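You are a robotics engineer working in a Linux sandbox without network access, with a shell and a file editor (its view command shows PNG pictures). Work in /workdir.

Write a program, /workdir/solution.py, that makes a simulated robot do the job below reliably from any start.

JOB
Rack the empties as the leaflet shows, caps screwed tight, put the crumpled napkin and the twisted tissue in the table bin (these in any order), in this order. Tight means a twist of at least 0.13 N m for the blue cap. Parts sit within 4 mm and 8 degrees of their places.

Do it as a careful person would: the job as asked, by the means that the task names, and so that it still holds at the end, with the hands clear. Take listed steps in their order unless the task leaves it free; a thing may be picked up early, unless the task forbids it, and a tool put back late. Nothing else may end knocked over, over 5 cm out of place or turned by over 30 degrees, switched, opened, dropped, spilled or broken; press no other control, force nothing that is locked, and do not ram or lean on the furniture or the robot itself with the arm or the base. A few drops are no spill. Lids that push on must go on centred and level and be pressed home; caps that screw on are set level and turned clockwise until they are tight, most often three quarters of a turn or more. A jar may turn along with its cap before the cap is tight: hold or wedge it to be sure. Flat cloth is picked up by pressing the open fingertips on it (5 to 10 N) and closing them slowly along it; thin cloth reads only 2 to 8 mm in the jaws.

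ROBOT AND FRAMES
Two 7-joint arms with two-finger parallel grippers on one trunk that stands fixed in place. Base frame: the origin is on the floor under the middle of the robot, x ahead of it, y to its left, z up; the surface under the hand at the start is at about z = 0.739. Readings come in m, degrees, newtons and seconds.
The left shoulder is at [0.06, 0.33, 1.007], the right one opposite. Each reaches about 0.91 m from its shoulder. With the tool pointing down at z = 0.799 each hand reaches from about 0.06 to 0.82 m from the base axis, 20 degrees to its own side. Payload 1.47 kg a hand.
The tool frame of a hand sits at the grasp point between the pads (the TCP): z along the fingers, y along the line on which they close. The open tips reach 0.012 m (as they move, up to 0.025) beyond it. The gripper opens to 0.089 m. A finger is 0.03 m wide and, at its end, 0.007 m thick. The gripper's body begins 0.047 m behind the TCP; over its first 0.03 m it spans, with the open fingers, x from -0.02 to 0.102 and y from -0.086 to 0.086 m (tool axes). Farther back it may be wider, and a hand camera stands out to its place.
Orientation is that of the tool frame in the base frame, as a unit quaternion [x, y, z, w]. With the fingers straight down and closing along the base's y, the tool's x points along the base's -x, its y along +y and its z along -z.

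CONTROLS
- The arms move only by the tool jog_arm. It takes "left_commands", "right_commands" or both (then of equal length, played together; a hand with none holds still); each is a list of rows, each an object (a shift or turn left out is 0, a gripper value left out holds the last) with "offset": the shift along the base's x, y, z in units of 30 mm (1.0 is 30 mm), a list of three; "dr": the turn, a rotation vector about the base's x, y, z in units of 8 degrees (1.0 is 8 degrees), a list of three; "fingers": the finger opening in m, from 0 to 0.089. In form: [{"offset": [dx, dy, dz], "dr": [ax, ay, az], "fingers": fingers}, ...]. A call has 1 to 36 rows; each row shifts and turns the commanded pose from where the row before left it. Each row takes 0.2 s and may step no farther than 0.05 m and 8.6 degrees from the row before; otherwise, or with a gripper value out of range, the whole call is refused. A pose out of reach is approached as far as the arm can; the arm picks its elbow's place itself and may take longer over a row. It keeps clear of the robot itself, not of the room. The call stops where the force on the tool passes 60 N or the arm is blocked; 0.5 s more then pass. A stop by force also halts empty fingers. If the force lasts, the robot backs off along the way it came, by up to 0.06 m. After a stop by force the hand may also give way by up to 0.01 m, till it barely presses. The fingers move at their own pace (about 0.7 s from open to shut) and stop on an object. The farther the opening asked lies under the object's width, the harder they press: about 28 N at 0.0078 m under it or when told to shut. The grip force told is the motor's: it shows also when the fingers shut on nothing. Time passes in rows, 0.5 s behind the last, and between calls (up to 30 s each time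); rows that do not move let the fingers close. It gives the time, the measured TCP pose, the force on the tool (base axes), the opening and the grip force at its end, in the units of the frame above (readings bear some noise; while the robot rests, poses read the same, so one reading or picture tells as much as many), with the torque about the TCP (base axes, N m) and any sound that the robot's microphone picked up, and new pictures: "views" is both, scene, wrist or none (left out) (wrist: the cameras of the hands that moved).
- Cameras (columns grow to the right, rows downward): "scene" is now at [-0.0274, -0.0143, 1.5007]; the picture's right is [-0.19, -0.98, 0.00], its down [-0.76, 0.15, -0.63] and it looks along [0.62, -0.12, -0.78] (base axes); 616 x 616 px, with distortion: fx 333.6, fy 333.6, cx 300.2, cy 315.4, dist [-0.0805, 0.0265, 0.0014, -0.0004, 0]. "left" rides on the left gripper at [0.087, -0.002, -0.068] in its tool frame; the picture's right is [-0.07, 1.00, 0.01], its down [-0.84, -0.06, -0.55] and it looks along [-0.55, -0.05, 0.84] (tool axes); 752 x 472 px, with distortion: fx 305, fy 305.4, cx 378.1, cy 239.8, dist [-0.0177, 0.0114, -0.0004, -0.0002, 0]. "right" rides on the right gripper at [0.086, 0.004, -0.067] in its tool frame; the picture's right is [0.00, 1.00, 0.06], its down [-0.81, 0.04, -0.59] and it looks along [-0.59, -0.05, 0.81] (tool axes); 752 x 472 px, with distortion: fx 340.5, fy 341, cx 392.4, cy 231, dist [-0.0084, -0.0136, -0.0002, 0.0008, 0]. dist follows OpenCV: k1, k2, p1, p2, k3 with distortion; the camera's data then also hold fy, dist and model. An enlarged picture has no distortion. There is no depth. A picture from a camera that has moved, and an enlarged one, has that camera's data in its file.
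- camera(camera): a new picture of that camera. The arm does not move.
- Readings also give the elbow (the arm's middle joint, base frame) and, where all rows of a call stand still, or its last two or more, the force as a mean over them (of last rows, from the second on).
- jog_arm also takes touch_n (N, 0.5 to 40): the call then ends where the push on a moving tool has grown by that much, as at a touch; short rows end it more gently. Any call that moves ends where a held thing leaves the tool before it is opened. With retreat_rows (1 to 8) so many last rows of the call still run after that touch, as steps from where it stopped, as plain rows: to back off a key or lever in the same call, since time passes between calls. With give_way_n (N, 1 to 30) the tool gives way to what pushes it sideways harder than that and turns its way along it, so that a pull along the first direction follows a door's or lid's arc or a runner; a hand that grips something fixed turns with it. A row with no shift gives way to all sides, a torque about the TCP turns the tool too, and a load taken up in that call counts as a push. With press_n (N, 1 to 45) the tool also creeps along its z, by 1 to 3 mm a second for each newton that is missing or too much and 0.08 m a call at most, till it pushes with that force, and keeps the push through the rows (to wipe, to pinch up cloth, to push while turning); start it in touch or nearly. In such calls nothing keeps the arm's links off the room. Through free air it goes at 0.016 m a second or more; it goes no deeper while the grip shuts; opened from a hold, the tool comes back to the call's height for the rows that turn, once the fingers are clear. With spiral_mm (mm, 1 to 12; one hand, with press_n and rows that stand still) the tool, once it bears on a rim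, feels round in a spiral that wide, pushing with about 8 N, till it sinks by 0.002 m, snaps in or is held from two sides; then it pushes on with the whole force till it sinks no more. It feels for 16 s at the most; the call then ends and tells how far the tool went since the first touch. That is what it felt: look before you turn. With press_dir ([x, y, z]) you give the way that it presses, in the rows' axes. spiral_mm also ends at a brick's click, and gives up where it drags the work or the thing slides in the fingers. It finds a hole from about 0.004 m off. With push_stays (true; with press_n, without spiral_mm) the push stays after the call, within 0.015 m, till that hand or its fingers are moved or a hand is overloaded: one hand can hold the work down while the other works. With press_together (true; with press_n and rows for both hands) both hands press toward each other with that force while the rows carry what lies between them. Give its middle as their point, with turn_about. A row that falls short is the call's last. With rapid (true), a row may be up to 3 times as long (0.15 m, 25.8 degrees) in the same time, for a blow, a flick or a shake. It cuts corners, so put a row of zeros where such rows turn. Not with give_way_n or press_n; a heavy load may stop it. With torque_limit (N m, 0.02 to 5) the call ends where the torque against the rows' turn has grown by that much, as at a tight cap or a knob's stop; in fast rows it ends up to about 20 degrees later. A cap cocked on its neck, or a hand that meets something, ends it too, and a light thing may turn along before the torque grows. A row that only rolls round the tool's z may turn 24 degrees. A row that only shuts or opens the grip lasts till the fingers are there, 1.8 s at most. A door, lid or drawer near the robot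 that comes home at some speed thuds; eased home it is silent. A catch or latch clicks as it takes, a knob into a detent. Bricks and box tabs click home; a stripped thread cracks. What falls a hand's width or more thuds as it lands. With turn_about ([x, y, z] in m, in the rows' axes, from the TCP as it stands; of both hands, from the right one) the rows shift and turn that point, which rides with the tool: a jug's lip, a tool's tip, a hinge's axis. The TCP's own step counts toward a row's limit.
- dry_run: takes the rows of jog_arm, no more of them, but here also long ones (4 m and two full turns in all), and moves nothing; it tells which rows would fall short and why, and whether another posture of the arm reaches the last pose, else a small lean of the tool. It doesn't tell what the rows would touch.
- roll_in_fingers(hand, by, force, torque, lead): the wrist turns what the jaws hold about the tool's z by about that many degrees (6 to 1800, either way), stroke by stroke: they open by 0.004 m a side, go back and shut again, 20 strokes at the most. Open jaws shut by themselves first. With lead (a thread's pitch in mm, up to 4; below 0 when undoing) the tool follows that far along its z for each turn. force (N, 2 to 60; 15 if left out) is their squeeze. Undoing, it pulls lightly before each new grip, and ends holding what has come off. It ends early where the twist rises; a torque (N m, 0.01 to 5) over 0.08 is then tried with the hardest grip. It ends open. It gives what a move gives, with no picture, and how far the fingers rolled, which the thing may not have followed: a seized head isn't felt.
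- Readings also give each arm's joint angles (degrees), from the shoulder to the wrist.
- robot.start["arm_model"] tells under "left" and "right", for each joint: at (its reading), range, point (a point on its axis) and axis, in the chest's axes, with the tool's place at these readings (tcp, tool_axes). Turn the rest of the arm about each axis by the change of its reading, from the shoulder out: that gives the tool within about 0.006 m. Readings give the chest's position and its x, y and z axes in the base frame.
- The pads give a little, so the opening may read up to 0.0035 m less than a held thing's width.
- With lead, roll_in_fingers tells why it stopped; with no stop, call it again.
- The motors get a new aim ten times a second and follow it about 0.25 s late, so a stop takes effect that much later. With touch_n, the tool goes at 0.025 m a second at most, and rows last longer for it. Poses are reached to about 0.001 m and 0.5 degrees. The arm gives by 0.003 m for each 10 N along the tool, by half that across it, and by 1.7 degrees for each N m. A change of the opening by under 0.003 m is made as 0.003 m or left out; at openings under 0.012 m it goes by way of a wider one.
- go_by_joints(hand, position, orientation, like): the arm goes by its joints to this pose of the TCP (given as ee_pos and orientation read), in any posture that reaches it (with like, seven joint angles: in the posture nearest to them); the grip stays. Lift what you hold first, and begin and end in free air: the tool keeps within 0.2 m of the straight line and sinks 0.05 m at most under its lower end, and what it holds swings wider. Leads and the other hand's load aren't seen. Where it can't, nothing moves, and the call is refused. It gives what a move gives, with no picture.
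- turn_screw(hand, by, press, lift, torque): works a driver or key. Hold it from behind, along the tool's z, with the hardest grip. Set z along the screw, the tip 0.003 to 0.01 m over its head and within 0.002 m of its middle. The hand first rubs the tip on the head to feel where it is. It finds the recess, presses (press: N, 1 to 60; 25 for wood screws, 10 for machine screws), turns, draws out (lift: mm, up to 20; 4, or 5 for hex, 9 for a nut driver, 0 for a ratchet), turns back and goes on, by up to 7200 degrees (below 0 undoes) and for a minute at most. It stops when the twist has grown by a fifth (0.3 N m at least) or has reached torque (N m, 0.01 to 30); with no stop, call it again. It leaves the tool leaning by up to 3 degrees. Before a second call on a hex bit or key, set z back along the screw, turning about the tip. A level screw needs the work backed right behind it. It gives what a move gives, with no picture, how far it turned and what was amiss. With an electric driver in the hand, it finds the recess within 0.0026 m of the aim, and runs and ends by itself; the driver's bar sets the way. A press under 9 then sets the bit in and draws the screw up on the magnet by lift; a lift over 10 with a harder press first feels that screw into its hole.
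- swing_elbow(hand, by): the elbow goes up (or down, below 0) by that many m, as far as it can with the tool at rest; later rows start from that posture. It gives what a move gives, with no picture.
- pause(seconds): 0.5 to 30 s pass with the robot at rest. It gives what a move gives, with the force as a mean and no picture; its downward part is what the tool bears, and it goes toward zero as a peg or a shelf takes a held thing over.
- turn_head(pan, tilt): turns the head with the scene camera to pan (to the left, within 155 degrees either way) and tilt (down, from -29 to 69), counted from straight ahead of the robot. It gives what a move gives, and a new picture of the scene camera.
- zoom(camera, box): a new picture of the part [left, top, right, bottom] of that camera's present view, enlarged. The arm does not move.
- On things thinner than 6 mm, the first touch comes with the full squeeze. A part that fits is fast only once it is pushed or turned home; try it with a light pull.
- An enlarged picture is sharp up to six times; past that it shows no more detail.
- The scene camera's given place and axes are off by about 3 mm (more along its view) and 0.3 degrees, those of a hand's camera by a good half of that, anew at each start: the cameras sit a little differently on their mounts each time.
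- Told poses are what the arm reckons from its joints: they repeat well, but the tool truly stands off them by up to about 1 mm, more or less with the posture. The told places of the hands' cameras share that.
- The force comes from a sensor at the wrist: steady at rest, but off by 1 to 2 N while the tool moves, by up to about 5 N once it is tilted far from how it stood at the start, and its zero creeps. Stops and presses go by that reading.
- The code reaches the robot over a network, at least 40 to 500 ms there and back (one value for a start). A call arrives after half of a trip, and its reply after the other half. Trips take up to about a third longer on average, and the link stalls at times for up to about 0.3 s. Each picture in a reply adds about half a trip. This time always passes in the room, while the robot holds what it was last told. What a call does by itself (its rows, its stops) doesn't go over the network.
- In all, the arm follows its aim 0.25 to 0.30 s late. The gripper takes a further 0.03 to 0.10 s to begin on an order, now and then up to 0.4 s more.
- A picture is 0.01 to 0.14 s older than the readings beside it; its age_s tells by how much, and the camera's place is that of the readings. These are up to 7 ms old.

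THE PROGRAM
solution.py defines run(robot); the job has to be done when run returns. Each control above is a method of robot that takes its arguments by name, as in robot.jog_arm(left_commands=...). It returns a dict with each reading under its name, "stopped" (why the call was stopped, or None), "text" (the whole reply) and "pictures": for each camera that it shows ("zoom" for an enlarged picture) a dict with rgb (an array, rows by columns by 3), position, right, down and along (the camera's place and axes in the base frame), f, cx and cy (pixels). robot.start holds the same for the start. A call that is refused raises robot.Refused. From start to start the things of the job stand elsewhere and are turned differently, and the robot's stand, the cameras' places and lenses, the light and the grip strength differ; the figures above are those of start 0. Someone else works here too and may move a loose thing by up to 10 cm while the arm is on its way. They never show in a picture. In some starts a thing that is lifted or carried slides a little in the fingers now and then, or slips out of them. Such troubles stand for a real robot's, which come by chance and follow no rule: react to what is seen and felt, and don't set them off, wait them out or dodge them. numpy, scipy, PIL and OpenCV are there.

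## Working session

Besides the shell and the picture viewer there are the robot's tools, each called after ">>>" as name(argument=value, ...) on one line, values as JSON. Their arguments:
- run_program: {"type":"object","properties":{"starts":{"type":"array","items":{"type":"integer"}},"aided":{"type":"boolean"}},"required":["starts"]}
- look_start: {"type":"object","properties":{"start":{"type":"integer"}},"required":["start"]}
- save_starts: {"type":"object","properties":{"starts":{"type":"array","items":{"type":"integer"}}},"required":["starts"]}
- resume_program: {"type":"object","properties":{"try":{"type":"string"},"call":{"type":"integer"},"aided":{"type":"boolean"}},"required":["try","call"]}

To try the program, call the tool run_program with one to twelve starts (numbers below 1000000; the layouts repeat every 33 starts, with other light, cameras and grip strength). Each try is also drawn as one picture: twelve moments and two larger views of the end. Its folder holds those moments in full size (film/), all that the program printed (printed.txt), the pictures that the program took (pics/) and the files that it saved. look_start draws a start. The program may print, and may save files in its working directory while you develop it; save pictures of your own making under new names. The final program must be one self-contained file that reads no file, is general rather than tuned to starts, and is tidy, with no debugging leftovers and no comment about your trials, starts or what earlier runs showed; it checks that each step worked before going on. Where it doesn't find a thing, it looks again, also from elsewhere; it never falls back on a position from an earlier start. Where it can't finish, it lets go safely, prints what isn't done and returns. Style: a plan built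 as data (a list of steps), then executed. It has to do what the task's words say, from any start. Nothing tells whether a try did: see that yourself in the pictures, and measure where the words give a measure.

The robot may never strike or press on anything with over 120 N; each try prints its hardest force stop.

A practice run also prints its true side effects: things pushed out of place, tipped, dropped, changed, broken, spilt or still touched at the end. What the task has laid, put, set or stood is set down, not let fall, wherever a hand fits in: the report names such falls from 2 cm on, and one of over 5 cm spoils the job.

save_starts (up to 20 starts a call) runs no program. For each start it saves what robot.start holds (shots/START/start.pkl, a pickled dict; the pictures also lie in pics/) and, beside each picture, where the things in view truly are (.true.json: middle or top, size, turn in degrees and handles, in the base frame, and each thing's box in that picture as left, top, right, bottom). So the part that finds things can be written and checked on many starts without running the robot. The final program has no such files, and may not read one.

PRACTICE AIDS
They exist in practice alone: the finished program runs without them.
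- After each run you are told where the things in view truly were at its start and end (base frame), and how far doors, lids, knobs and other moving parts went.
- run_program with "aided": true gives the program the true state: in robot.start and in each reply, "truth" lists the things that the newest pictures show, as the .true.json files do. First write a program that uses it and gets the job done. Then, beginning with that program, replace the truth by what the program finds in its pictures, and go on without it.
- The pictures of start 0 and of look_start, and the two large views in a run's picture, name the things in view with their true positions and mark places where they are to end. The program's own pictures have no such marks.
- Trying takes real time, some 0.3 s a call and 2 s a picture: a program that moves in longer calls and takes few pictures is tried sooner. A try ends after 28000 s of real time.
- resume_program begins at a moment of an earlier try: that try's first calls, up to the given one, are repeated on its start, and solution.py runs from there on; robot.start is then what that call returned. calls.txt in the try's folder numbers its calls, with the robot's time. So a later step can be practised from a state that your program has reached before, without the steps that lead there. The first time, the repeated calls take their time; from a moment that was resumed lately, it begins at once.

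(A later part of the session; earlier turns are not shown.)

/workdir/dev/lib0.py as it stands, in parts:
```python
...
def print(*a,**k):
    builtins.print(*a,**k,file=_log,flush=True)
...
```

```bash
cd /workdir; for d in runs/0{18,19,20,21,22,23,24,36}_*; do [ -f $d/log.txt ] && echo "$(basename $d) $(awk '/transfer/{p=0} /transfer .* bottle tilt/{p=1; n=0; printf "|%s %s ",substr($3,1,1),$6} p&&/ grip /{n++; if(n<2) printf "%s>%s:%s ",$3,$5,$6} p&&/crack/{printf "CRACK "}' $d/log.txt)"; done | cut -c1-220
```

```text
018_start0 |r 8.0 21.9>25.3:8.0N |r -55.0 50.5>52.5:4.4N |r 0.0 21.9>24.8:8.5N 
018_start35 |r 8.0 |r 8.0 |r 8.0 21.6>25.3:9.2N |l 8.0 21.6>25.3:9.9N |l 8.0 21.6>25.3:8.4N |r -55.0 49.9>52.5:5.6N 
018_start9 |l 0.0 21.0>25.2:10.9N |r 75.0 |r 75.0 |l -65.0 48.6>51.7:8.0N |l 8.0 21.0>25.6:10.2N 
019_start34 |r 0.0 20.9>24.5:12.3N |r -65.0 48.4>50.8:6.9N |r 0.0 20.9>24.5:13.7N 
019_start35 |r 8.0 21.6>25.3:10.3N |r -65.0 49.8>52.5:6.4N |r 0.0 21.6>25.6:9.8N 
019_start36 |r 16.0 23.2>27.3:14.5N |l -65.0 |l -65.0 53.3>56.2:9.6N |l 8.0 |l 8.0 23.2>27.3:14.7N 
019_start37 |r 16.0 21.6>26.1:13.1N |r -65.0 50.0>53.4:9.9N |r 0.0 21.6>26.5:13.3N 
019_start38 |r 8.0 22.8>26.9:10.6N |l -65.0 52.4>55.2:7.8N |r 16.0 22.8>26.9:12.0N 
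019_start39 |r 48.0 20.4>25.2:11.7N |l 8.0 20.4>25.2:11.1N |l -55.0 47.4>51.3:8.4N |l 16.0 20.4>25.2:10.8N 
020_start39 
021_start40 |r 0.0 22.5>25.2:5.3N |r 65.0 49.3>51.1:2.8N |r 0.0 22.5>25.2:6.7N 
021_start41 |r 16.0 25.9>27.6:4.6N |r -65.0 56.4>57.2:2.2N |r 8.0 25.9>27.6:3.5N 
021_start48 |r 8.0 25.7>28.4:6.1N |r -65.0 56.0>57.3:3.5N |r 0.0 25.7>28.0:5.7N 
022_start42 |l 0.0 23.2>25.4:5.1N |l -65.0 50.7>51.9:2.1N |l 8.0 23.2>25.4:6.4N 
022_start43 |r 0.0 23.2>25.1:4.1N |r -55.0 50.8>51.7:1.8N |r 0.0 23.2>25.1:4.7N 
022_start44 |r 24.0 22.7>24.5:3.8N |r 24.0 |r 24.0 |r 24.0 |r 24.0 |r 24.0 |r 24.0 |r -55.0 49.7>50.5:2.4N |r 16.0 22.7>24.5:3.8N 
022_start45 |r 16.0 26.0>27.5:3.7N |r -65.0 56.6>57.6:1.7N |r 16.0 26.0>28.0:3.8N 
023_start42 |l 0.0 
023_start44 |r 24.0 
023_start46 |r 8.0 
023_start47 |r 0.0 
023_start49 |r 24.0 
023_start50 |r 16.0 
023_start51 |r 24.0 
023_start52 |l 24.0 
024_start42 |l 0.0 23.2>25.4:5.6N |r 75.0 50.7>51.5:0.3N |l 8.0 23.2>25.4:4.7N 
024_start44 |r 24.0 22.7>24.5:4.1N |r -55.0 49.6>50.8:2.2N |r 16.0 22.7>24.5:4.2N 
024_start46 
024_start47 
024_start49 |r 24.0 24.2>26.2:4.7N |r -65.0 52.9>53.9:2.9N |r 8.0 24.2>26.2:3.5N 
024_start50 |r 16.0 22.4>24.5:5.3N |r -55.0 49.1>50.4:3.1N |r 16.0 22.4>24.5:6.1N 
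024_start51 |r 24.0 22.0>23.5:3.5N |r -55.0 48.2>48.7:2.4N |r 8.0 22.0>23.5:4.0N 
024_start52 |l 24.0 23.0>24.6:3.8N CRACK |r 57.0 50.3>50.7:1.7N CRACK |r -55.0 |r 57.0 |r -55.0 50.3>49.9:0.0N |r -55.0 50.3>50.3:0.1N |r 57.0 50.3>49.9:0.0N |r -55.0 50.3>50.3:0.1N 
036_start34 |r 0.0 24.1>25.2:3.0N |r -55.0 50.2>51.1:3.9N |r 0.0 24.1>25.2:1.8N 
036_start44 |r 24.0 23.6>24.8:2.4N |r -55.0 49.2>49.3:0.7N |r 16.0 23.6>24.5:1.6N 
036_start46 |r 8.0 26.0>26.5:1.4N |r -65.0 |r -65.0 54.2>54.7:3.9N |r -10.0 26.0>26.5:0.0N 
036_start47 |r 0.0 24.4>25.7:3.1N |r 57.0 50.8>51.6:3.6N |r -55.0 50.6>52.1:4.3N |r -10.0 24.3>25.7:3.3N 
036_start49 |r 24.0 25.1>26.2:2.8N |r -65.0 52.4>53.6:2.7N |r 8.0 25.1>26.2:3.0N 
036_start52 |l 24.0 23.9>25.0:2.2N |r 57.0 49.8>49.9:2.5N |r 0.0 23.9>25.0:2.7N 
```

```bash
cd /workdir; dev/gx left "47.6 55 47.6 55 47.6 55 48.6 55 48.6 55 46.6"
```

```text
(no output)
```

>>> resume_program(try="036_start34", call=286)

```text
start 34: the program ran to its end; ended at 535 s after 11 calls; force stops 0; side effects: clr can broken; picture: runs/040_start34/film.png
truly, at the start (base frame, m): drained bottle middle [0.591, -0.487, 0.813], turned -122.0 degrees; drained bottle middle [0.442, -0.469, 0.755], turned 143.0 degrees; drained can middle [0.819, 0.201, 0.795], turned -18.0 degrees; used tumbler middle [0.594, -0.376, 0.773], turned 46.0 degrees; used tumbler middle [0.465, -0.612, 0.773], turned -8.0 degrees; paper cup middle [0.421, 0.142, 0.765], turned 53.0 degrees; blue cap middle [0.449, -0.325, 0.737], turned 175.0 degrees; blue cap middle [0.52, 0.083, 0.737], turned 163.0 degrees; crumpled napkin middle [0.506, 0.261, 0.744]; twisted tissue middle [0.51, 0.137, 0.742]; table bin middle [0.64, 0.123, 0.795], turned -85.0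 degrees; clearing caddy middle [0.606, -0.155, 0.749], turned -121.0 degrees
truly, at the end (base frame, m): drained bottle middle [0.69, -0.102, 0.819], turned -115.0 degrees; drained bottle middle [0.644, -0.177, 0.819], turned 173.0 degrees; drained can middle [0.819, 0.201, 0.795], turned -18.0 degrees; used tumbler middle [0.594, -0.376, 0.773], turned 46.0 degrees; used tumbler middle [0.465, -0.612, 0.773], turned -8.0 degrees; paper cup middle [0.421, 0.142, 0.765], turned 53.0 degrees; blue cap middle [0.69, -0.102, 0.898], turned 135.0 degrees; blue cap middle [0.644, -0.177, 0.898], turned 47.0 degrees; crumpled napkin middle [0.506, 0.261, 0.744]; twisted tissue middle [0.51, 0.137, 0.742]; table bin middle [0.64, 0.123, 0.795], turned -85.0 degrees; leaflet middle [0.892, -0.185, 0.873], turned -106.0 degrees; clearing caddy middle [0.606, -0.155, 0.749], turned -121.0 degrees
47.6>47.9:0.5 LEFT t20.2 | 55>54.7:0.1 t21.4 | 47.6>48.2:1.2 t22.9 | 55>55.1:0.1 t24.3 | 47.6>47.9:1.7 t25.8 | 55>54.7:0.0 t27.2 | 48.6>49.0:0.0 t28.6 | 55>54.7:0.0 t30.1 | 48.6>49.0:0.1 t31.6 | 55>54.7:0.0 t33.0 | 46.6>46.1:0.0 CRACK LEFT t34.7
```

```bash
cd /workdir; dev/gx left "z-20 48.6 55 48.6 55 48.6 55 47.6 55 49.6 55 46.6"
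```

```text
(no output)
```

>>> resume_program(try="036_start34", call=286)

```text
start 34: the program ran to its end; ended at 536 s after 12 calls; force stops 0; side effects: clr can broken; picture: runs/041_start34/film.png
truly, at the start (base frame, m): drained bottle middle [0.591, -0.487, 0.813], turned -122.0 degrees; drained bottle middle [0.442, -0.469, 0.755], turned 143.0 degrees; drained can middle [0.819, 0.201, 0.795], turned -18.0 degrees; used tumbler middle [0.594, -0.376, 0.773], turned 46.0 degrees; used tumbler middle [0.465, -0.612, 0.773], turned -8.0 degrees; paper cup middle [0.421, 0.142, 0.765], turned 53.0 degrees; blue cap middle [0.449, -0.325, 0.737], turned 175.0 degrees; blue cap middle [0.52, 0.083, 0.737], turned 163.0 degrees; crumpled napkin middle [0.506, 0.261, 0.744]; twisted tissue middle [0.51, 0.137, 0.742]; table bin middle [0.64, 0.123, 0.795], turned -85.0 degrees; clearing caddy middle [0.606, -0.155, 0.749], turned -121.0 degrees
truly, at the end (base frame, m): drained bottle middle [0.69, -0.102, 0.819], turned -115.0 degrees; drained bottle middle [0.644, -0.177, 0.819], turned 173.0 degrees; drained can middle [0.819, 0.201, 0.795], turned -18.0 degrees; used tumbler middle [0.594, -0.376, 0.773], turned 46.0 degrees; used tumbler middle [0.465, -0.612, 0.773], turned -8.0 degrees; paper cup middle [0.421, 0.142, 0.765], turned 53.0 degrees; blue cap middle [0.69, -0.102, 0.898], turned 135.0 degrees; blue cap middle [0.644, -0.177, 0.898], turned 47.0 degrees; crumpled napkin middle [0.506, 0.261, 0.744]; twisted tissue middle [0.51, 0.137, 0.742]; table bin middle [0.64, 0.123, 0.795], turned -85.0 degrees; leaflet middle [0.892, -0.185, 0.873], turned -106.0 degrees; clearing caddy middle [0.606, -0.155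, 0.749], turned -121.0 degrees
z-20>68.8:0.0 t19.1 | 48.6>49.3:1.3 LEFT t21.2 | 55>54.7:0.1 t22.7 | 48.6>49.3:1.0 t24.1 | 55>55.1:0.2 t25.5 | 48.6>49.0:1.9 t27.0 | 55>54.7:0.0 t28.4 | 47.6>47.5:0.0 CRACK LEFT t30.1 | 55>54.7:0.1 t31.5 | 49.6>49.7:0.1 t33.0 | 55>54.7:0.1 t34.4 | 46.6>46.8:0.2 t35.8
```

```bash
cd /workdir; dev/gx left "51.6 48.55 51.6 48.55 51.6 48.55 55 50.6 47.55 50.6 47.55 50.6 47.55 50.6 46.5 50.6 45.5 50.6"
```

```text
(no output)
```

>>> resume_program(try="036_start34", call=286)

```text
start 34: the program ran to its end; ended at 542 s after 18 calls; force stops 0; side effects: clr can broken; picture: runs/042_start34/film.png
truly, at the start (base frame, m): drained bottle middle [0.591, -0.487, 0.813], turned -122.0 degrees; drained bottle middle [0.442, -0.469, 0.755], turned 143.0 degrees; drained can middle [0.819, 0.201, 0.795], turned -18.0 degrees; used tumbler middle [0.594, -0.376, 0.773], turned 46.0 degrees; used tumbler middle [0.465, -0.612, 0.773], turned -8.0 degrees; paper cup middle [0.421, 0.142, 0.765], turned 53.0 degrees; blue cap middle [0.449, -0.325, 0.737], turned 175.0 degrees; blue cap middle [0.52, 0.083, 0.737], turned 163.0 degrees; crumpled napkin middle [0.506, 0.261, 0.744]; twisted tissue middle [0.51, 0.137, 0.742]; table bin middle [0.64, 0.123, 0.795], turned -85.0 degrees; clearing caddy middle [0.606, -0.155, 0.749], turned -121.0 degrees
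truly, at the end (base frame, m): drained bottle middle [0.69, -0.102, 0.819], turned -115.0 degrees; drained bottle middle [0.644, -0.177, 0.819], turned 173.0 degrees; drained can middle [0.819, 0.201, 0.795], turned -18.0 degrees; used tumbler middle [0.594, -0.376, 0.773], turned 46.0 degrees; used tumbler middle [0.465, -0.612, 0.773], turned -8.0 degrees; paper cup middle [0.421, 0.142, 0.765], turned 53.0 degrees; blue cap middle [0.69, -0.102, 0.898], turned 135.0 degrees; blue cap middle [0.644, -0.177, 0.898], turned 47.0 degrees; crumpled napkin middle [0.506, 0.261, 0.744]; twisted tissue middle [0.51, 0.137, 0.742]; table bin middle [0.64, 0.123, 0.795], turned -85.0 degrees; leaflet middle [0.892, -0.185, 0.873], turned -106.0 degrees; clearing caddy middle [0.606, -0.155, 0.749], turned -121.0 degrees
51.6>51.5:0.0 t19.7 | 48.55>47.9:0.1 CRACK LEFT t21.5 | 51.6>51.1:0.1 t22.7 | 48.55>47.9:0.0 t24.0 | 51.6>51.1:0.0 t25.2 | 48.55>47.9:0.2 t26.5 | 55>55.1:0.1 t27.9 | 50.6>50.0:0.0 t29.4 | 47.55>47.2:0.1 t30.6 | 50.6>50.0:0.2 t31.9 | 47.55>47.2:0.0 t33.1 | 50.6>50.0:0.0 t34.4 | 47.55>47.2:0.1 t35.6 | 50.6>50.0:0.1 t36.9 | 46.5>46.1:0.1 t38.1 | 50.6>50.0:0.1 t39.6 | 45.5>45.4:0.0 t40.8 | 50.6>50.0:0.0 t42.3
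```

```bash
cd /workdir; cat > solution.py <<'F'
def run(robot):
    s='right'
    def j(rows):
        r=robot.jog_arm(**{s+'_commands':rows}); return r
    def t(r): return f"{r[s+'_grip_width']*1000:.1f}:{r[s+'_finger_force']}"+(' CRACK' if 'crack' in r['text'] else '')+(' LEFT' if r['stopped'] else '')
    sg=1
    for w0 in (89,89,86,83,80,77,74,71,68,65,62,59,56):
        a=j([{'fingers':w0/1000}]*3); sg=-sg
        b=j([{'fingers':0.0497,'offset':[0,0,0.004*sg]}])
        c=robot.pause(seconds=0.5)
        print(w0,f"dt{b['clock']-a['clock']:.1f}",t(b),t(c))
F
```

```text
(no output)
```

>>> resume_program(try="024_start49", call=286)

```text
start 49: the program ran to its end; ended at 572 s after 39 calls; force stops 0; side effects: clr can is still touched; picture: runs/043_start49/film.png
truly, at the start (base frame, m): drained bottle middle [0.689, -0.291, 0.825], turned 62.0 degrees; drained bottle middle [0.476, -0.345, 0.764], turned 174.0 degrees; drained can middle [0.455, -0.178, 0.806], turned 176.0 degrees; used tumbler middle [0.59, -0.21, 0.783], turned 9.0 degrees; used tumbler middle [0.635, -0.371, 0.783], turned -3.0 degrees; paper cup middle [0.615, 0.402, 0.775], turned 30.0 degrees; blue cap middle [0.432, 0.034, 0.746], turned 5.0 degrees; blue cap middle [0.427, 0.196, 0.746], turned -42.0 degrees; crumpled napkin middle [0.44, 0.373, 0.752]; twisted tissue middle [0.476, 0.254, 0.75]; table bin middle [0.654, 0.22, 0.803], turned -66.0 degrees; clearing caddy middle [0.637, -0.014, 0.759], turned -100.0 degrees
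truly, at the end (base frame, m): drained bottle middle [0.697, 0.068, 0.831], turned 65.0 degrees; drained bottle middle [0.681, -0.021, 0.831], turned -157.0 degrees; drained can middle [0.456, -0.179, 0.806], turned 175.0 degrees; used tumbler middle [0.59, -0.21, 0.783], turned 9.0 degrees; used tumbler middle [0.635, -0.371, 0.783], turned -3.0 degrees; paper cup middle [0.615, 0.402, 0.775], turned 30.0 degrees; blue cap middle [0.697, 0.068, 0.913], turned -107.0 degrees; blue cap middle [0.681, -0.021, 0.913], turned 161.0 degrees; crumpled napkin middle [0.44, 0.373, 0.752]; table bin top [0.654, 0.22, 0.744], turned -66.0 degrees; twisted tissue middle [0.476, 0.254, 0.75]; clearing caddy middle [0.637, -0.014, 0.759], turned -100.0 degrees
89 dt1.3 52.5:5.4 52.5:5.2
89 dt1.3 52.5:5.2 52.5:4.7
86 dt1.3 52.5:5.5 52.5:5.6
83 dt1.3 52.5:6.2 52.5:5.5
80 dt1.3 52.5:5.7 52.5:5.8
77 dt1.1 52.5:5.5 52.5:5.8
74 dt1.1 52.5:5.0 52.5:5.6
71 dt1.1 52.5:6.1 52.5:6.2
68 dt1.0 52.5:5.8 52.5:5.6
65 dt1.1 52.5:5.3 52.5:5.3
62 dt1.1 52.5:5.6 52.5:5.6
59 dt1.1 52.5:5.1 52.5:5.3
56 dt1.1 52.5:5.6 52.5:5.2
```

```bash
cd /workdir; awk '/transfer .* can/{p=1} /transfer .* glass/{p=0} p' runs/036_start34/log.txt | grep -E "transfer|crack|grip .* ([1-9]|[0-9][0-9])\.[0-9]N|>>" | cut -c1-150; echo; grep -hE " grip " runs/036_start{34,49,52}/log.txt | awk '{f=$6+0; if(f>9) printf "%s>%s:%s ",$3,$5,$6}'; echo; for r in 025 026 027 028 029 030 031 032 033 034 035; do for d in runs/${r}_*; do echo "== $d"; head -c 700 $d/printed.txt; echo; done; done
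```

```text
[274]   transfer left can tilt 32.0 pick(0.813 0.202 0.855 -10 32) -> Stand(0.599 -0.253 0.736)
[287] TEXT heard: crack
[298] >> rack can (back right): the fingers missed the can
[318]   transfer left can tilt 32.0 pick(0.814 0.202 0.855 -20 32) -> Stand(0.599 -0.253 0.736)
[338] >> rack can (back right): the fingers missed the can
[385]   transfer left can tilt 32.0 pick(0.815 0.199 0.855 40 32) -> Stand(0.599 -0.253 0.736)
[406] >> rack can (back right): the fingers missed the can
[425]   transfer left can tilt 32.0 pick(0.815 0.207 0.855 -20 32) -> Stand(0.599 -0.253 0.736)
[447] >> rack can (back right): the fingers missed the can
[495]   transfer left can tilt 48.0 pick(0.817 0.215 0.854 -70 48) -> Stand(0.599 -0.253 0.736)
[507]   grip 48.6 -> 49.0 1.1N
[520] >> rack can (back right): it has slid too far in the fingers
[548]   transfer right can tilt -10.0 pick(0.406 -0.105 0.855 30 -10) -> Stand(0.599 -0.253 0.736)
[560]   grip 48.6 -> 49.0 1.3N
[575] >> Done: rack can (back right)

19.7>31.7:27.9N 19.7>31.3:28.0N 19.7>31.3:27.8N 19.6>31.3:28.2N 19.6>31.7:27.8N 19.6>31.3:27.7N 51.3>54.7:16.7N 51.3>54.7:16.6N 12.0>14.8:13.3N 12.0>13.7:10.3N 20.7>32.5:27.7N 20.7>32.9:28.0N 20.7>32.5:28.1N 20.7>32.5:28.2N 20.7>32.5:27.2N 21.0>32.9:27.6N 21.0>32.5:27.8N 21.0>32.5:28.1N 21.0>32.5:28.2N 21.0>32.5:28.0N 53.6>56.3:16.2N 53.6>56.7:18.7N 12.0>15.0:10.1N 12.0>16.1:12.9N 19.4>30.8:27.7N 19.4>30.8:27.9N 19.4>30.8:27.4N 19.4>30.8:27.7N 50.9>55.0:17.1N 50.9>55.0:16.5N 12.0>15.2:14.6N 12.0>14.0:10.9N 
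== runs/025_start49
53.0 56.7:0.0 52.8:0.4 52.8:0.6 1.4
52.6 55.6:0.0 52.8:0.0 52.8:0.0 0.9
52.3 55.6:0.1 52.5:1.6 52.5:1.3 0.9
52.0 55.3:0.0 52.5:2.4 52.5:3.6 1.4
51.7 55.3:0.1 52.5:2.7 52.5:2.9 0.9
51.4 55.3:0.1 52.5:2.4 52.5:2.3 0.9
51.1 55.3:0.0 52.5:2.3 52.5:2.7 1.2
50.8 55.3:0.1 52.5:3.3 52.5:3.0 1.6
50.4 53.2:0.1 52.5:5.0 52.5:4.9 1.4
50.0 52.5:4.6 52.5:5.1 52.5:4.9 0.9
49.5 52.5:4.6 52.5:4.8 52.5:4.2 0.9

== runs/026_start49
55 51.4 3 54.9:0.1 51.1:0.0L 51.1:0.1 1.9
55 50.5 3 55.3:0.1 50.8:1.5 50.8:1.2 1.3
55 50 3 54.2:0.0 50.8:2.9 50.8:2.2 1.5
57 51.4 1 56.3:0.0 51.4:0.0 51.4:0.1 1.1
60 51.4 1 59.5:0.0 51.4:0.0 51.4:0.0 1.1
65 51.4 1 65.5:0.1 51.4:0.0 51.4:0.1 1.1
70.7 51.4 1 70.3:0.0 51.4:0.1 51.4:0.1 1.1
70.7 51.4 1 70.3:0.0 51.4:0.0 51.4:0.1 1.1
70.7 51.4 3 70.3:0.0 51.4:0.0 51.4:0.1 1.5
55 51.4 1 55.6:0.0 51.4:0.1 51.4:0.2 0.9
55 51 1 55.6:0.1 51.4:0.1 51.4:0.0 1.1
55 50.5 1 55.6:0.0 50.8:1.2 50.8:0.6 1.1
54 50 1 53.6:0.0 50.8:2.4 50.8:2.3 1.4

== runs/027_start49
55 51.4 1 54.9:0.1 50.8:0.0 51.1:0.1 1.4
55 51.4 1 55.3:0.1 51.1:0.0 51.1:0.1 0.8
57 51.4 1 57.0:0.0 51.1:0.2 51.1:0.0 1.1
60 51.4 1 59.2:0.0 51.1:0.0 51.1:0.1 1.1
65 51.4 1 65.1:0.0 51.1:0.0 51.1:0.0 1.1
70.7 51.4 1 70.0:0.1 51.1:0.0 51.1:0.1 1.1
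70.7 51.4 1 70.0:0.0 51.1:0.1 51.1:0.1 1.1
70.7 50.4 1 71.1:0.0 50.8:1.6 50.8:0.9 1.2
70.7 49.4 1 70.3:0.0 50.8:2.4 50.8:2.8 1.3
55 51.4 2 55.6:0.0 51.4:0.1 51.4:0.2 1.3
55 51.4 2 55.6:0.1 51.4:0.1 51.4:0.0 1.3
55 51.4 3 55.6:0.0 51.4:0.1 51.4:0.1 1.4
55 51.4 3 55.6:0.0 51.4:0.1 51.4:0.1 1.5

== runs/028_start49
touch+3 52.8:1.2> 52.2:7.9 52.5:2.2> 52.2:8.6 52.8:0.8> 52.2:7.8 52.5:2.5> 52.2:7.7
d.8 52.5:2.1 52.5:2.6 52.5:2.8 52.5:2.7 52.5:2.7 52.5:2.7 52.5:2.3 52.5:2.9 52.5:2.6 52.5:2.9
d1.5g1.6 52.5:2.5 52.5:2.5 52.5:3.3 52.5:2.9 52.5:3.1 52.5:2.3 52.5:2.7 52.5:2.9 52.5:2.9 52.5:3.3
d1.5g3 52.5:2.4 52.5:3.0 52.5:2.8 52.5:3.0 52.5:2.9 52.5:2.8 52.5:3.1 52.5:2.6 52.5:3.4 52.5:2.5
d1.5g15 52.5:2.5 52.5:2.6 52.5:2.7 52.5:2.6 52.5:2.6 52.5:2.8 52.5:2.1 52.5:2.4 52.5:2.8 52.5:2.4
d3g15 52.2:6.7 52.5:5.9 52.5:5.2 52.5:5.1 52.5:5.7 52.5:4.8 52.5:5.5 52.5:5.7

== runs/029_start49
same 52.5:2.9
wait 52.5:2.7
away 52.5:2.4
off0.6 52.5:2.6
off-1.3 52.5:2.4
off1.3 52.5:2.5
off-2.5 52.5:2.5
off2.5 52.5:3.0
off-4 52.5:2.2
off4 52.5:2.9
up 52.5:3.1
yaw 52.5:3.2
yaw 52.8:3.2

== runs/030_start52
54.0>53.8:0.0 53.6>53.8:0.0 53.2>52.6:0.2 52.8>52.6:0.1 52.4>51.9:0.5 52.0>51.9:0.4 51.6>51.5:0.9 51.2>51.5:0.7 50.8>51.1:0.6 50.4>50.7:1.6
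light 50.3:0.0L 50.3:0.1 50.3:0.0 50.3:0.0
.7 49.5:0.1 49.5:0.6 49.5:0.0
touch+3 50.7:0.0>47.6:3.1>47.6:2.5 50.3:0.1>48.0:1.9>48.0:1.5 49.9:0.0>47.6:2.3>47.6:2.2
1>49.5:0.3 1>49.5:0.3 1>49.5:0.1 2>48.8:0.0LCRACK 2>48.8:0.0 2>48.8:0.1 3>48.0:0.0 3>48.0:0.1 3>48.0:0.1 4>46.4:1.4

== runs/031_start52
in 51.9:0.1>49.1:4.8 51.9:0.4>48.4:0.0LCRACK 51.5:0.0>48.4:0.1 51.5:0.1>48.4:0.1 51.5:0.0>48.4:0.1 51.5:0.1>48.4:0.1 51.5:0.0>48.4:0.0 51.5:0.0>48.8:0.1 51.5:0.1>48.8:0.0 51.5:0.1>48.4:0.0 51.5:0.0>48.8:0.0 51.5:0.1>48.8:0.1
far 51.5:0.0>48.8:0.0 51.5:0.2>48.8:0.0 51.5:0.0>48.8:0.0 51.5:0.0>48.8:0.1 51.5:0.0>48.8:0.2 51.5:0.1>48.8:0.1 51.5:0.1>48.8:0.0 51.5:0.1>48.8:0.2 51.5:0.0>48.8:0.1 51.5:0.0>48.8:0.2 51.5:0.1>48.8:0.1 51.5:0.0>48.8:0.0
far52.5 52.6:0.1>49.5:0.1 52.6:0.1>49.5:0.0 52.6:0.0>49.5:0.1 52.6:0.0>49.5:0.0 52.6:0.1>49.5:0.1 52.6:0.0>49.5:0.2 52.6:0.1>49.5:0.1 52.6:0.1>49.5:0.0
deep 52.6:0.1>48.8:0.2>46.4:3.3 51.9:0.2>48.4:0.6>46.0:2.2L 51.5:0.1>48.8:0.1>45.2:3.2 51.9:0.1>48.0:0.
== runs/032_start52
27.5 27.7:0.1 27.7:0.1 27.7:0.0 27.7:0.0 27.7:0.0
27.0 26.9:0.0 26.9:0.0 26.9:0.0 26.9:0.1 26.9:0.0
26.5 26.9:0.1 26.9:0.1 26.9:0.1 26.9:0.1 26.9:0.1
26.0 26.1:0.0 26.1:0.0 26.1:0.0 26.1:0.0 26.1:0.0
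25.5 26.1:0.2 26.1:0.0 26.1:0.1 26.1:0.2 26.1:0.0
25.0 25.4:1.1 25.7:1.2 25.4:1.4 25.4:1.4 25.7:0.7
24.5 25.0:0.1LCRACK 25.0:0.2 25.0:0.0 25.0:0.0 25.0:0.1
24.0 23.8:0.0 23.8:0.0 23.8:0.1 23.8:0.0 23.8:0.0
23.5 23.8:0.0 23.8:0.0 23.8:0.2 23.8:0.0 23.8:0.2
23.0 23.0:0.6 23.0:0.5 23.0:0.5 23.0:0.0 23.0:0.0
22.5 22.6:1.0 23.0:0.6 22.6:0.8 23.0:1.3 23.0:0.4
22.0 22.2:0.0L 22.2:0.0 22.2:0.0 22.2:0.1 22.2:0.1
21.5 21.5:1.2 21.8:0.0 21.8:0.9 21.8:0.3 21.5:1.4
21.0 21.5:0.7 21.5:1.3 21.5:1.4 21.5:2.3 21
== runs/033_start52
free 31.0>30.8 30.8>30.8 30.6>30.8 30.4>30.8 30.2>29.6 30.0>29.6 29.8>29.6 29.6>29.6 29.4>29.6 29.2>28.9 29.0>28.9 28.8>28.9 28.6>28.9 28.4>28.9 28.2>27.7 28.0>27.7 27.8>27.7 27.6>27.7 27.4>27.7 27.2>26.9
25 25.0:2.3 25.4:1.4 25.7:0.4 25.7:0.6 25.4:1.5 25.7:1.0 25.7:0.5 25.4:1.6 25.7:0.4 25.7:0.8 25.4:1.6 25.7:1.0 25.7:0.6 25.4:1.7 25.7:0.6 25.7:0.4
24.8 25.4:0.9 25.4:0.9 25.0:1.6 25.4:0.9 25.7:0.2 25.4:1.3 25.7:1.1 25.4:1.5 25.4:1.1 25.4:1.3
23 24.6:3.8 24.6:4.9 24.6:3.6 24.6:5.2 24.6:4.1 24.6:5.0 24.6:3.6 24.2:4.9 24.6:4.0 24.6:5.3
turn [0.7843, 0.0443, 0.9124] None
25 25.4:1.3 25.7:0.6
22 23.8:8.8 23.8:6.8 23.0:6.1 23.8:3.9 23.8:5.8 23.8:3.9 23.0:5.0 23.8:4.2 23.8:4.6 23.8:3.8
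turn [0.784
== runs/034_start49
first 52.5:3.0
free 55.00>55.3 54.75>55.3 54.50>53.9 54.25>53.9 54.00>53.9 53.75>53.9 53.50>53.2 53.25>53.2 53.00>53.2 52.75>53.2 52.50>52.2 52.25>52.2 52.00>52.2 51.75>52.2 51.50>51.1 51.25>51.1 51.00>51.1 50.75>51.1 50.50>50.0 50.25>50.0 50.00>50.0 49.75>50.0 49.50>49.3 49.25>49.3 49.00>49.3 48.75>49.3 48.50>47.9 48.25>47.9
50.4 52.5:5.3
49.4 52.2:7.0
50.4 52.5:5.4
49.4 52.2:7.1
51.4 52.5:3.0
51.4 52.5:3.3
51.4 52.8:3.2
50.4 52.5:5.6

== runs/035_start52
49.1 49.9:2.8 49.9:2.3 49.9:2.6 49.9:3.2 49.9:2.8 49.9:2.1 49.9:2.7 49.9:2.7 49.1:0.1L
50.1 50.3:0.1
49.1 49.5:0.9 49.1:0.7 49.5:1.2 49.5:0.8 49.9:0.9 49.1:0.8 49.5:0.8 49.5:0.3
48.1 48.8:2.9 48.4:3.3 48.8:1.1 48.8:1.8 48.4:3.1 48.8:1.0 48.8:1.3 48.4:2.8
```

```bash
cd /workdir; cat > solution.py <<'F'
def run(robot):
    s='left'
    def j(rows,**k): return robot.jog_arm(**{s+'_commands':rows},**k)
    def t(r): return f"z{r[s+'_ee_pos'][2]*1000-853:.0f} {r[s+'_grip_width']*1000:.1f}:{r[s+'_finger_force']} F{r[s+'_ft_force'][2]}"+(' CRACK' if 'crack' in r['text'] else '')+(' STOP' if r['stopped'] else '')
    def z(mm,n=1,**k): return j([{'offset':[0,0,mm/30/n]}]*n,**k)
    def g(w): return j([{'fingers':w/1000}]*3)
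    z(38,3); o=[t(g(49.6))]
    z(-10,5)
    for i in range(9): o.append(t(z(-3,3,touch_n=8)))
    o.append('lift '+t(z(20,4))); o.append(t(z(-20,4)))
    for w in (55,50.6): o.append(t(g(w)))
    print(' | '.join(o))
F
```

```text
(no output)
```

>>> resume_program(try="036_start34", call=286)

```text
start 34: the program ran to its end; ended at 540 s after 16 calls; force stops 0; side effects: clr can is still touched; picture: runs/044_start34/film.png
truly, at the start (base frame, m): drained bottle middle [0.591, -0.487, 0.813], turned -122.0 degrees; drained bottle middle [0.442, -0.469, 0.755], turned 143.0 degrees; drained can middle [0.819, 0.201, 0.795], turned -18.0 degrees; used tumbler middle [0.594, -0.376, 0.773], turned 46.0 degrees; used tumbler middle [0.465, -0.612, 0.773], turned -8.0 degrees; paper cup middle [0.421, 0.142, 0.765], turned 53.0 degrees; blue cap middle [0.449, -0.325, 0.737], turned 175.0 degrees; blue cap middle [0.52, 0.083, 0.737], turned 163.0 degrees; crumpled napkin middle [0.506, 0.261, 0.744]; twisted tissue middle [0.51, 0.137, 0.742]; table bin middle [0.64, 0.123, 0.795], turned -85.0 degrees; clearing caddy middle [0.606, -0.155, 0.749], turned -121.0 degrees
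truly, at the end (base frame, m): drained bottle middle [0.69, -0.102, 0.819], turned -115.0 degrees; drained bottle middle [0.644, -0.177, 0.819], turned 173.0 degrees; drained can middle [0.82, 0.201, 0.795], turned -19.0 degrees; used tumbler middle [0.594, -0.376, 0.773], turned 46.0 degrees; used tumbler middle [0.465, -0.612, 0.773], turned -8.0 degrees; paper cup middle [0.421, 0.142, 0.765], turned 53.0 degrees; blue cap middle [0.69, -0.102, 0.898], turned 135.0 degrees; blue cap middle [0.644, -0.177, 0.898], turned 47.0 degrees; crumpled napkin middle [0.506, 0.261, 0.744]; twisted tissue middle [0.51, 0.137, 0.742]; table bin middle [0.64, 0.123, 0.795], turned -85.0 degrees; leaflet middle [0.892, -0.185, 0.873], turned -106.0 degrees; clearing caddy middle [0.606, -0.155, 0.749], turned -121.0 degrees
z39 49.7:0.1 F-0.6 | z26 49.7:0.0 F-0.5 | z23 49.7:0.0 F-0.7 | z19 49.7:0.1 F-0.5 | z17 49.7:0.2 F-0.3 | z15 50.0:0.9 F1.6 | z12 50.4:1.7 F2.1 | z9 50.4:1.9 F2.3 | z7 50.4:2.0 F2.9 | z3 50.4:1.6 F2.3 | lift z22 50.4:1.3 F-0.8 | z2 50.4:1.3 F1.9 | z2 55.1:0.1 F-0.5 | z2 50.8:0.2 F-0.6
```

```bash
cd /workdir
cat > solution.py <<'F'
def run(robot):
    s='left'
    def j(rows,**k): return robot.jog_arm(**{s+'_commands':rows},**k)
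    def t(r): return f"z{r[s+'_ee_pos'][2]*1000-853:.0f} {r[s+'_grip_width']*1000:.1f}:{r[s+'_finger_force']} F{r[s+'_ft_force'][2]}"+(' CRACK' if 'crack' in r['text'] else '')+(' STOP' if r['stopped'] else '')
    def z(mm,n=1,**k): return j([{'offset':[0,0,mm/30/n]}]*n,**k)
    def g(w): return j([{'fingers':w/1000}]*3)
    for w in (48.6,48.6,48.6,47.6,47.6,46.6,45.6):
        a=z(38,3); o=[t(g(w))]
        b=z(-38,12,touch_n=25); o.append(t(b)); o.append(t(robot.pause(seconds=2)))
        o.append('lift '+t(z(20,4))); z(-20,4)
        g(55); r=g(50.6); o.append(t(r)); g(58)
        z(853-r[s+'_ee_pos'][2]*1000,3)
        print(w,' | '.join(o))
F
```

```text
(no output)
```

>>> resume_program(try="036_start34", call=286)

```text
start 34: the program ran to its end; ended at 640 s after 70 calls; force stops 0; side effects: none; picture: runs/045_start34/film.png
truly, at the start (base frame, m): drained bottle middle [0.591, -0.487, 0.813], turned -122.0 degrees; drained bottle middle [0.442, -0.469, 0.755], turned 143.0 degrees; drained can middle [0.819, 0.201, 0.795], turned -18.0 degrees; used tumbler middle [0.594, -0.376, 0.773], turned 46.0 degrees; used tumbler middle [0.465, -0.612, 0.773], turned -8.0 degrees; paper cup middle [0.421, 0.142, 0.765], turned 53.0 degrees; blue cap middle [0.449, -0.325, 0.737], turned 175.0 degrees; blue cap middle [0.52, 0.083, 0.737], turned 163.0 degrees; crumpled napkin middle [0.506, 0.261, 0.744]; twisted tissue middle [0.51, 0.137, 0.742]; table bin middle [0.64, 0.123, 0.795], turned -85.0 degrees; clearing caddy middle [0.606, -0.155, 0.749], turned -121.0 degrees
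truly, at the end (base frame, m): drained bottle middle [0.69, -0.102, 0.819], turned -115.0 degrees; drained bottle middle [0.644, -0.177, 0.819], turned 173.0 degrees; drained can middle [0.811, 0.202, 0.795], turned -19.0 degrees; used tumbler middle [0.594, -0.376, 0.773], turned 46.0 degrees; used tumbler middle [0.465, -0.612, 0.773], turned -8.0 degrees; paper cup middle [0.421, 0.142, 0.765], turned 53.0 degrees; blue cap middle [0.69, -0.102, 0.898], turned 135.0 degrees; blue cap middle [0.644, -0.177, 0.898], turned 47.0 degrees; crumpled napkin middle [0.506, 0.261, 0.744]; twisted tissue middle [0.51, 0.137, 0.742]; table bin middle [0.64, 0.123, 0.795], turned -85.0 degrees; leaflet middle [0.892, -0.185, 0.873], turned -106.0 degrees; clearing caddy middle [0.606, -0.155, 0.749], turned -121.0 degrees
48.6 z39 49.0:0.1 F-0.6 | z9 50.0:5.0 F7.0 | z8 50.0:4.4 F6.7 | lift z20 49.7:4.4 F-0.9 | z8 50.8:0.1 F-0.5
48.6 z30 49.0:0.0 F-0.5 | z1 49.7:5.4 F7.2 | z-0 49.7:5.0 F6.5 | lift z12 49.7:3.9 F-0.9 | z-0 50.4:0.4 F-0.4
48.6 z30 48.2:0.1 F-0.6 | z-2 50.0:3.7 F4.8 | z-3 50.0:3.3 F4.2 | lift z12 49.7:2.3 F-1.2 | z-3 50.4:0.0 F-0.6
47.6 z34 47.5:0.1 F-0.7 | z5 49.3:6.1 F8.4 | z4 49.3:5.5 F7.8 | lift z15 49.0:4.4 F-0.7 | z3 50.4:0.0 F-0.5
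47.6 z30 47.5:0.1 F-0.5 | z-2 49.0:3.7 F5.6 | z-2 49.0:3.6 F5.0 | lift z11 49.0:3.5 F-0.9 | z-2 50.8:0.0 F-0.7
46.6 z32 46.8:0.1 F-0.5 | z5 47.9:6.7 F9.6 | z4 47.9:5.8 F8.4 | lift z13 47.9:5.1 F-0.8 | z3 50.4:0.1 F-0.7
45.6 z29 45.7:0.1 F-0.8 | z1 47.2:6.8 F9.5 | z0 47.2:5.4 F8.7 | lift z10 46.8:5.0 F-1.0 | z-0 50.8:0.1 F-0.8
```

```bash
cd /workdir; grep -E "^\[(7[4-8])\]" runs/024_start52/moves.txt | cut -c1-200; cat > solution.py <<'F'
def run(robot):
    s='left'; z0=robot.pause(seconds=0.5)[s+'_ee_pos'][2]*1000
    def j(rows,**k): return robot.jog_arm(**{s+'_commands':rows},**k)
    def t(r): return f"z{r[s+'_ee_pos'][2]*1000-z0:.0f} {r[s+'_grip_width']*1000:.1f}:{r[s+'_finger_force']} F{r[s+'_ft_force'][2]}"+(' CRACK' if 'crack' in r['text'] else '')+(' STOP' if r['stopped'] else '')
    def z(mm,n=1,**k): return j([{'offset':[0,0,mm/30/n]}]*n,**k)
    def g(w): return j([{'fingers':w/1000}]*3)
    def b():
        r=robot.camera(camera=s); return [(x['centre'],x.get('tilt')) for x in r['truth'] if 'bottle' in x['name']][:2]
    print(b())
    for w in (25,24,23):
        a=z(24,3); o=[t(g(w))]; z(-7,3)
        for i in range(6):
            r=z(-3,3,touch_n=8); o.append(t(r))
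            if r[s+'_ft_force'][2]>10: break
        print(w,' | '.join(o),b())
        r=g(34); z(z0-r[s+'_ee_pos'][2]*1000,3)
F
```

```text
[74] 167.5 l 5r  (0.784 0.043 0.961 -20 24) F [0.5, -0.1, -0.1] T [0.01, 0.09, 0.0] w 0.0449 0.1 q [19, 50, 6, 53, -6, 53, 4]  
[75] camera {'camera': 'left'}
[75]   near bottle q=0.69 err[-0.4 0.0 -1.0] tilt 0/0.0 moved [-0.6 0.6]
[76] 172.1 l 10r {'touch_n': 4.0} (0.785 0.043 0.912 -20 24) F [0.5, -0.1, 0.3] T [0.02, 0.11, 0.01] w 0.0449 0.1 q [19, 51, 6, 60, -7, 46, 5]  
[77] camera {'camera': 'left'}
[77]   near bottle q=0.67 err[-0.3 -0.2 -1.0] tilt 0/0.0 moved [0.1 -0.2]
[78] 175.6 l 3r  (0.785 0.043 0.912 -20 24) F [0.2, 0.2, 2.2] T [-0.02, 0.06, 0.01] w 0.0246 3.8 q [18, 51, 6, 58, -6, 46, 4]  
[78]   grip 23.0 -> 24.6 3.8N
```

>>> resume_program(try="024_start52", call=77, aided=true)

```text
start 52: the program ran to its end; ended at 233 s after 38 calls; force stops 0; side effects: clr bottle broken; picture: runs/046_start52/film.png
truly, at the start (base frame, m): drained bottle middle [0.79, 0.042, 0.819], turned 53.0 degrees; drained bottle middle [0.574, -0.327, 0.761], turned 139.0 degrees; drained can middle [0.45, -0.084, 0.801], turned -43.0 degrees; used tumbler middle [0.428, 0.258, 0.779], turned -126.0 degrees; used tumbler middle [0.793, -0.239, 0.779], turned 69.0 degrees; paper cup middle [0.469, 0.476, 0.771], turned -154.0 degrees; blue cap middle [0.605, -0.23, 0.744], turned -93.0 degrees; blue cap middle [0.47, 0.132, 0.744], turned 48.0 degrees; crumpled napkin middle [0.472, 0.392, 0.75]; table bin top [0.649, 0.296, 0.743], turned 115.0 degrees; twisted tissue middle [0.506, 0.272, 0.748]; clearing caddy middle [0.611, -0.013, 0.756], turned -101.0 degrees; table bin middle [0.649, 0.296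, 0.805], turned 115.0 degrees
truly, at the end (base frame, m): drained bottle middle [0.789, 0.042, 0.819], turned 54.0 degrees; drained bottle middle [0.574, -0.327, 0.761], turned 139.0 degrees; drained can middle [0.45, -0.084, 0.801], turned -43.0 degrees; used tumbler middle [0.428, 0.258, 0.779], turned -126.0 degrees; used tumbler middle [0.793, -0.239, 0.779], turned 69.0 degrees; paper cup middle [0.469, 0.476, 0.771], turned -154.0 degrees; blue cap middle [0.605, -0.23, 0.744], turned -93.0 degrees; blue cap middle [0.47, 0.132, 0.744], turned 48.0 degrees; crumpled napkin middle [0.472, 0.392, 0.75]; twisted tissue middle [0.506, 0.272, 0.748]; leaflet middle [0.996, -0.032, 0.88], turned -87.0 degrees; clearing caddy middle [0.611, -0.013, 0.756], turned -101.0 degrees; table bin middle [0.649, 0.296, 0.805], turned 115.0 degrees
[([0.79, 0.042, 0.819], 0), ([0.574, -0.327, 0.761], 92)]
25 z24 25.0:0.0 F0.3 | z14 25.0:0.2 F0.3 | z12 25.0:0.4 F1.3 | z10 25.4:1.1 F3.0 | z6 25.4:0.8 F3.0 | z3 25.4:1.2 F2.3 | z0 25.4:1.7 F2.4 [([0.79, 0.042, 0.819], 0), ([0.574, -0.327, 0.761], 92)]
24 z24 24.2:0.0 F-0.1 | z14 24.2:0.0 F0.2 | z12 24.6:0.8 F1.4 | z11 25.4:2.5 F3.5 | z6 24.6:2.0 F2.4 | z4 24.6:2.1 F3.0 | z1 24.6:1.5 F3.0 [([0.789, 0.041, 0.819], 0), ([0.574, -0.327, 0.761], 92)]
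23 z24 23.0:0.0 F0.0 | z14 23.0:0.0 F0.7 | z12 23.0:0.0 F4.3 | z11 24.2:2.1 F4.3 | z6 23.0:11.4 F0.5 STOP | z3 23.0:1.6 F1.7 CRACK | z0 23.0:0.8 F1.7 [([0.789, 0.042, 0.819], 0), ([0.574, -0.327, 0.761], 92)]
```

```bash
cd /workdir; cat > dev/wx <<'E'
#!/bin/bash
# dev/wx SIDE RISE PROBE "w w w" : wedge cycles
cat > /workdir/solution.py <<F
def run(robot):
    s='$1'; st={'r':robot.pause(seconds=0.5)}; z0=st['r'][s+'_ee_pos'][2]*1000; ev=[]
    def j(rows,**k):
        r=st['r']=robot.jog_arm(**{s+'_commands':rows},**k)
        ev.extend(['CRACK']*('crack' in r['text'])+(['LEFT' if 'left the' in r['stopped'] else 'STOP'] if r['stopped'] else [])); return r
    def t(r): return f"{r[s+'_grip_width']*1000:.1f}:{r[s+'_finger_force']}"
    def z(to,step,**k):
        mm=z0+to-st['r'][s+'_ee_pos'][2]*1000; n=int(abs(mm)/step)+1
        return j([{'offset':[0,0,mm/30/n]}]*n,**k)
    def g(w): return j([{'fingers':w/1000}]*3)
    for w in map(float,"$4".split()):
        z($2,15); a=g(w); b=z(0,${STEP:-3},touch_n=15); c=z(30,15); z(0,5,touch_n=3); g($3+4); d=g($3); g($3+8)
        print(w,f"{a[s+'_grip_width']*1000:.1f}",t(b),f"F{b[s+'_ft_force'][2]-a[s+'_ft_force'][2]:.0f}",t(c),'p',t(d),*ev); ev.clear()
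F
E
chmod +x dev/wx; dev/wx left 20 26 "25 25 24 24 24 24 24 24 24 24 24 24 24 24 25"
```

```text
(no output)
```

>>> resume_program(try="024_start52", call=77)

```text
start 52: the program ran to its end; ended at 394 s after 121 calls; force stops 0; side effects: clr bottle broken; picture: runs/047_start52/film.png
truly, at the start (base frame, m): drained bottle middle [0.79, 0.042, 0.819], turned 53.0 degrees; drained bottle middle [0.574, -0.327, 0.761], turned 139.0 degrees; drained can middle [0.45, -0.084, 0.801], turned -43.0 degrees; used tumbler middle [0.428, 0.258, 0.779], turned -126.0 degrees; used tumbler middle [0.793, -0.239, 0.779], turned 69.0 degrees; paper cup middle [0.469, 0.476, 0.771], turned -154.0 degrees; blue cap middle [0.605, -0.23, 0.744], turned -93.0 degrees; blue cap middle [0.47, 0.132, 0.744], turned 48.0 degrees; crumpled napkin middle [0.472, 0.392, 0.75]; table bin top [0.649, 0.296, 0.743], turned 115.0 degrees; twisted tissue middle [0.506, 0.272, 0.748]; clearing caddy middle [0.611, -0.013, 0.756], turned -101.0 degrees; table bin middle [0.649, 0.296, 0.805], turned 115.0 degrees
truly, at the end (base frame, m): drained bottle middle [0.788, 0.036, 0.819], turned 56.0 degrees; drained bottle middle [0.574, -0.327, 0.761], turned 139.0 degrees; drained can middle [0.45, -0.084, 0.801], turned -43.0 degrees; used tumbler middle [0.428, 0.258, 0.779], turned -126.0 degrees; used tumbler middle [0.793, -0.239, 0.779], turned 69.0 degrees; paper cup middle [0.469, 0.476, 0.771], turned -154.0 degrees; blue cap middle [0.605, -0.23, 0.744], turned -93.0 degrees; blue cap middle [0.47, 0.132, 0.744], turned 48.0 degrees; crumpled napkin middle [0.472, 0.392, 0.75]; twisted tissue middle [0.506, 0.272, 0.748]; leaflet middle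 [0.996, -0.032, 0.88], turned -87.0 degrees; clearing caddy middle [0.611, -0.013, 0.756], turned -101.0 degrees; table bin middle [0.649, 0.296, 0.805], turned 115.0 degrees
25.0 25.0 25.4:2.2 F2 25.4:1.3 p 26.1:0.0
25.0 25.4 25.7:1.1 F2 25.7:0.6 p 25.7:0.1
24.0 23.8 25.0:3.2 F4 25.0:2.9 p 25.7:0.3 STOP
24.0 23.8 25.0:2.8 F5 25.0:2.1 p 25.7:0.2 STOP
24.0 23.8 25.0:3.8 F6 25.0:2.7 p 25.7:0.3
24.0 23.8 25.0:3.2 F9 24.6:2.0 p 26.5:0.0 STOP
24.0 24.6 25.0:3.4 F1 24.2:0.0 p 26.1:0.1 CRACK LEFT
24.0 24.6 24.6:0.1 F0 24.6:0.1 p 26.5:0.1
24.0 24.6 24.6:0.0 F0 24.6:0.1 p 26.5:0.1
24.0 24.6 24.6:0.0 F0 24.6:0.1 p 26.5:0.1
24.0 24.6 24.6:0.1 F0 24.6:0.1 p 26.5:0.0
24.0 24.6 24.6:0.0 F-0 24.6:0.0 p 26.5:0.1
24.0 24.6 24.6:0.1 F-0 24.6:0.1 p 26.5:0.1
24.0 24.6 24.6:0.0 F-0 24.6:0.0 p 26.5:0.1
25.0 25.4 25.4:0.0 F-0 25.4:0.0 p 26.5:0.0
```

```bash
cd /workdir; dev/wx right 35 52 "51 51 50 50 50 50 50 50 49 49 49 49 49 49 48 48 48 48 47 47 47"
```

```text
(no output)
```

>>> resume_program(try="024_start52", call=105)

```text
start 52: the program ran to its end; ended at 561 s after 169 calls; force stops 0; side effects: clr bottle broken; clr bottle broken; picture: runs/048_start52/film.png
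truly, at the start (base frame, m): drained bottle middle [0.79, 0.042, 0.819], turned 53.0 degrees; drained bottle middle [0.574, -0.327, 0.761], turned 139.0 degrees; drained can middle [0.45, -0.084, 0.801], turned -43.0 degrees; used tumbler middle [0.428, 0.258, 0.779], turned -126.0 degrees; used tumbler middle [0.793, -0.239, 0.779], turned 69.0 degrees; paper cup middle [0.469, 0.476, 0.771], turned -154.0 degrees; blue cap middle [0.605, -0.23, 0.744], turned -93.0 degrees; blue cap middle [0.47, 0.132, 0.744], turned 48.0 degrees; crumpled napkin middle [0.472, 0.392, 0.75]; table bin top [0.649, 0.296, 0.743], turned 115.0 degrees; twisted tissue middle [0.506, 0.272, 0.748]; clearing caddy middle [0.611, -0.013, 0.756], turned -101.0 degrees; table bin middle [0.649, 0.296, 0.805], turned 115.0 degrees
truly, at the end (base frame, m): drained bottle middle [0.67, 0.065, 0.825], turned 54.0 degrees; drained bottle middle [0.552, -0.348, 0.759], turned 133.0 degrees; drained can middle [0.45, -0.084, 0.801], turned -43.0 degrees; used tumbler middle [0.428, 0.258, 0.779], turned -126.0 degrees; used tumbler middle [0.793, -0.239, 0.779], turned 69.0 degrees; paper cup middle [0.469, 0.476, 0.771], turned -154.0 degrees; blue cap middle [0.605, -0.23, 0.744], turned -93.0 degrees; blue cap middle [0.47, 0.132, 0.744], turned 48.0 degrees; crumpled napkin middle [0.472, 0.392, 0.75]; table bin top [0.649, 0.296, 0.743], turned 115.0 degrees; twisted tissue middle [0.506, 0.272, 0.748]; clearing caddy middle [0.611, -0.013, 0.756], turned -101.0 degrees
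51.0 50.7 51.1:1.2 F1 51.1:0.3 p 51.9:0.0
51.0 51.1 51.1:0.7 F2 51.1:0.2 p 52.3:0.1
50.0 50.3 49.9:1.7 F3 49.9:1.7 p 51.9:0.3
50.0 49.9 50.3:1.4 F2 50.3:0.7 p 52.3:0.0
50.0 50.3 49.9:0.0 F-0 49.9:0.0 p 51.9:0.0 CRACK STOP
50.0 49.9 49.9:0.1 F0 49.9:0.2 p 51.9:0.2
50.0 49.9 49.9:0.1 F0 49.9:0.2 p 51.9:0.0
50.0 49.9 49.9:0.0 F0 49.9:0.0 p 51.9:0.1
49.0 48.8 48.8:0.0 F0 48.8:0.1 p 51.9:0.1 STOP
49.0 48.8 48.8:0.0 F0 48.8:0.1 p 51.9:0.0 STOP
49.0 48.8 48.8:0.0 F0 48.8:0.2 p 51.9:0.1
49.0 48.8 48.8:0.0 F0 48.8:0.0 p 51.9:0.0 STOP
49.0 48.8 48.8:0.1 F0 48.8:0.0 p 51.9:0.1
49.0 48.8 48.8:0.1 F0 48.8:0.1 p 51.9:0.1
48.0 48.0 48.4:0.6 F1 48.0:0.2 p 52.3:0.1 STOP
48.0 48.4 48.4:3.6 F4 48.0:3.1 p 51.5:0.1 STOP
48.0 47.6 48.4:2.0 F2 48.4:1.0 p 52.3:0.0
48.0 48.4 47.6:0.0 F0 47.6:0.0 p 51.5:0.0 STOP
47.0 46.8 48.0:3.6 F5 48.4:2.8 p 51.9:0.1 STOP
47.0 46.8 47.6:3.3 F6 47.6:1.3 p 51.5:0.0 STOP
47.0 46.4 47.2:2.4 F4 47.2:1.6 p 51.9:0.2 STOP
```

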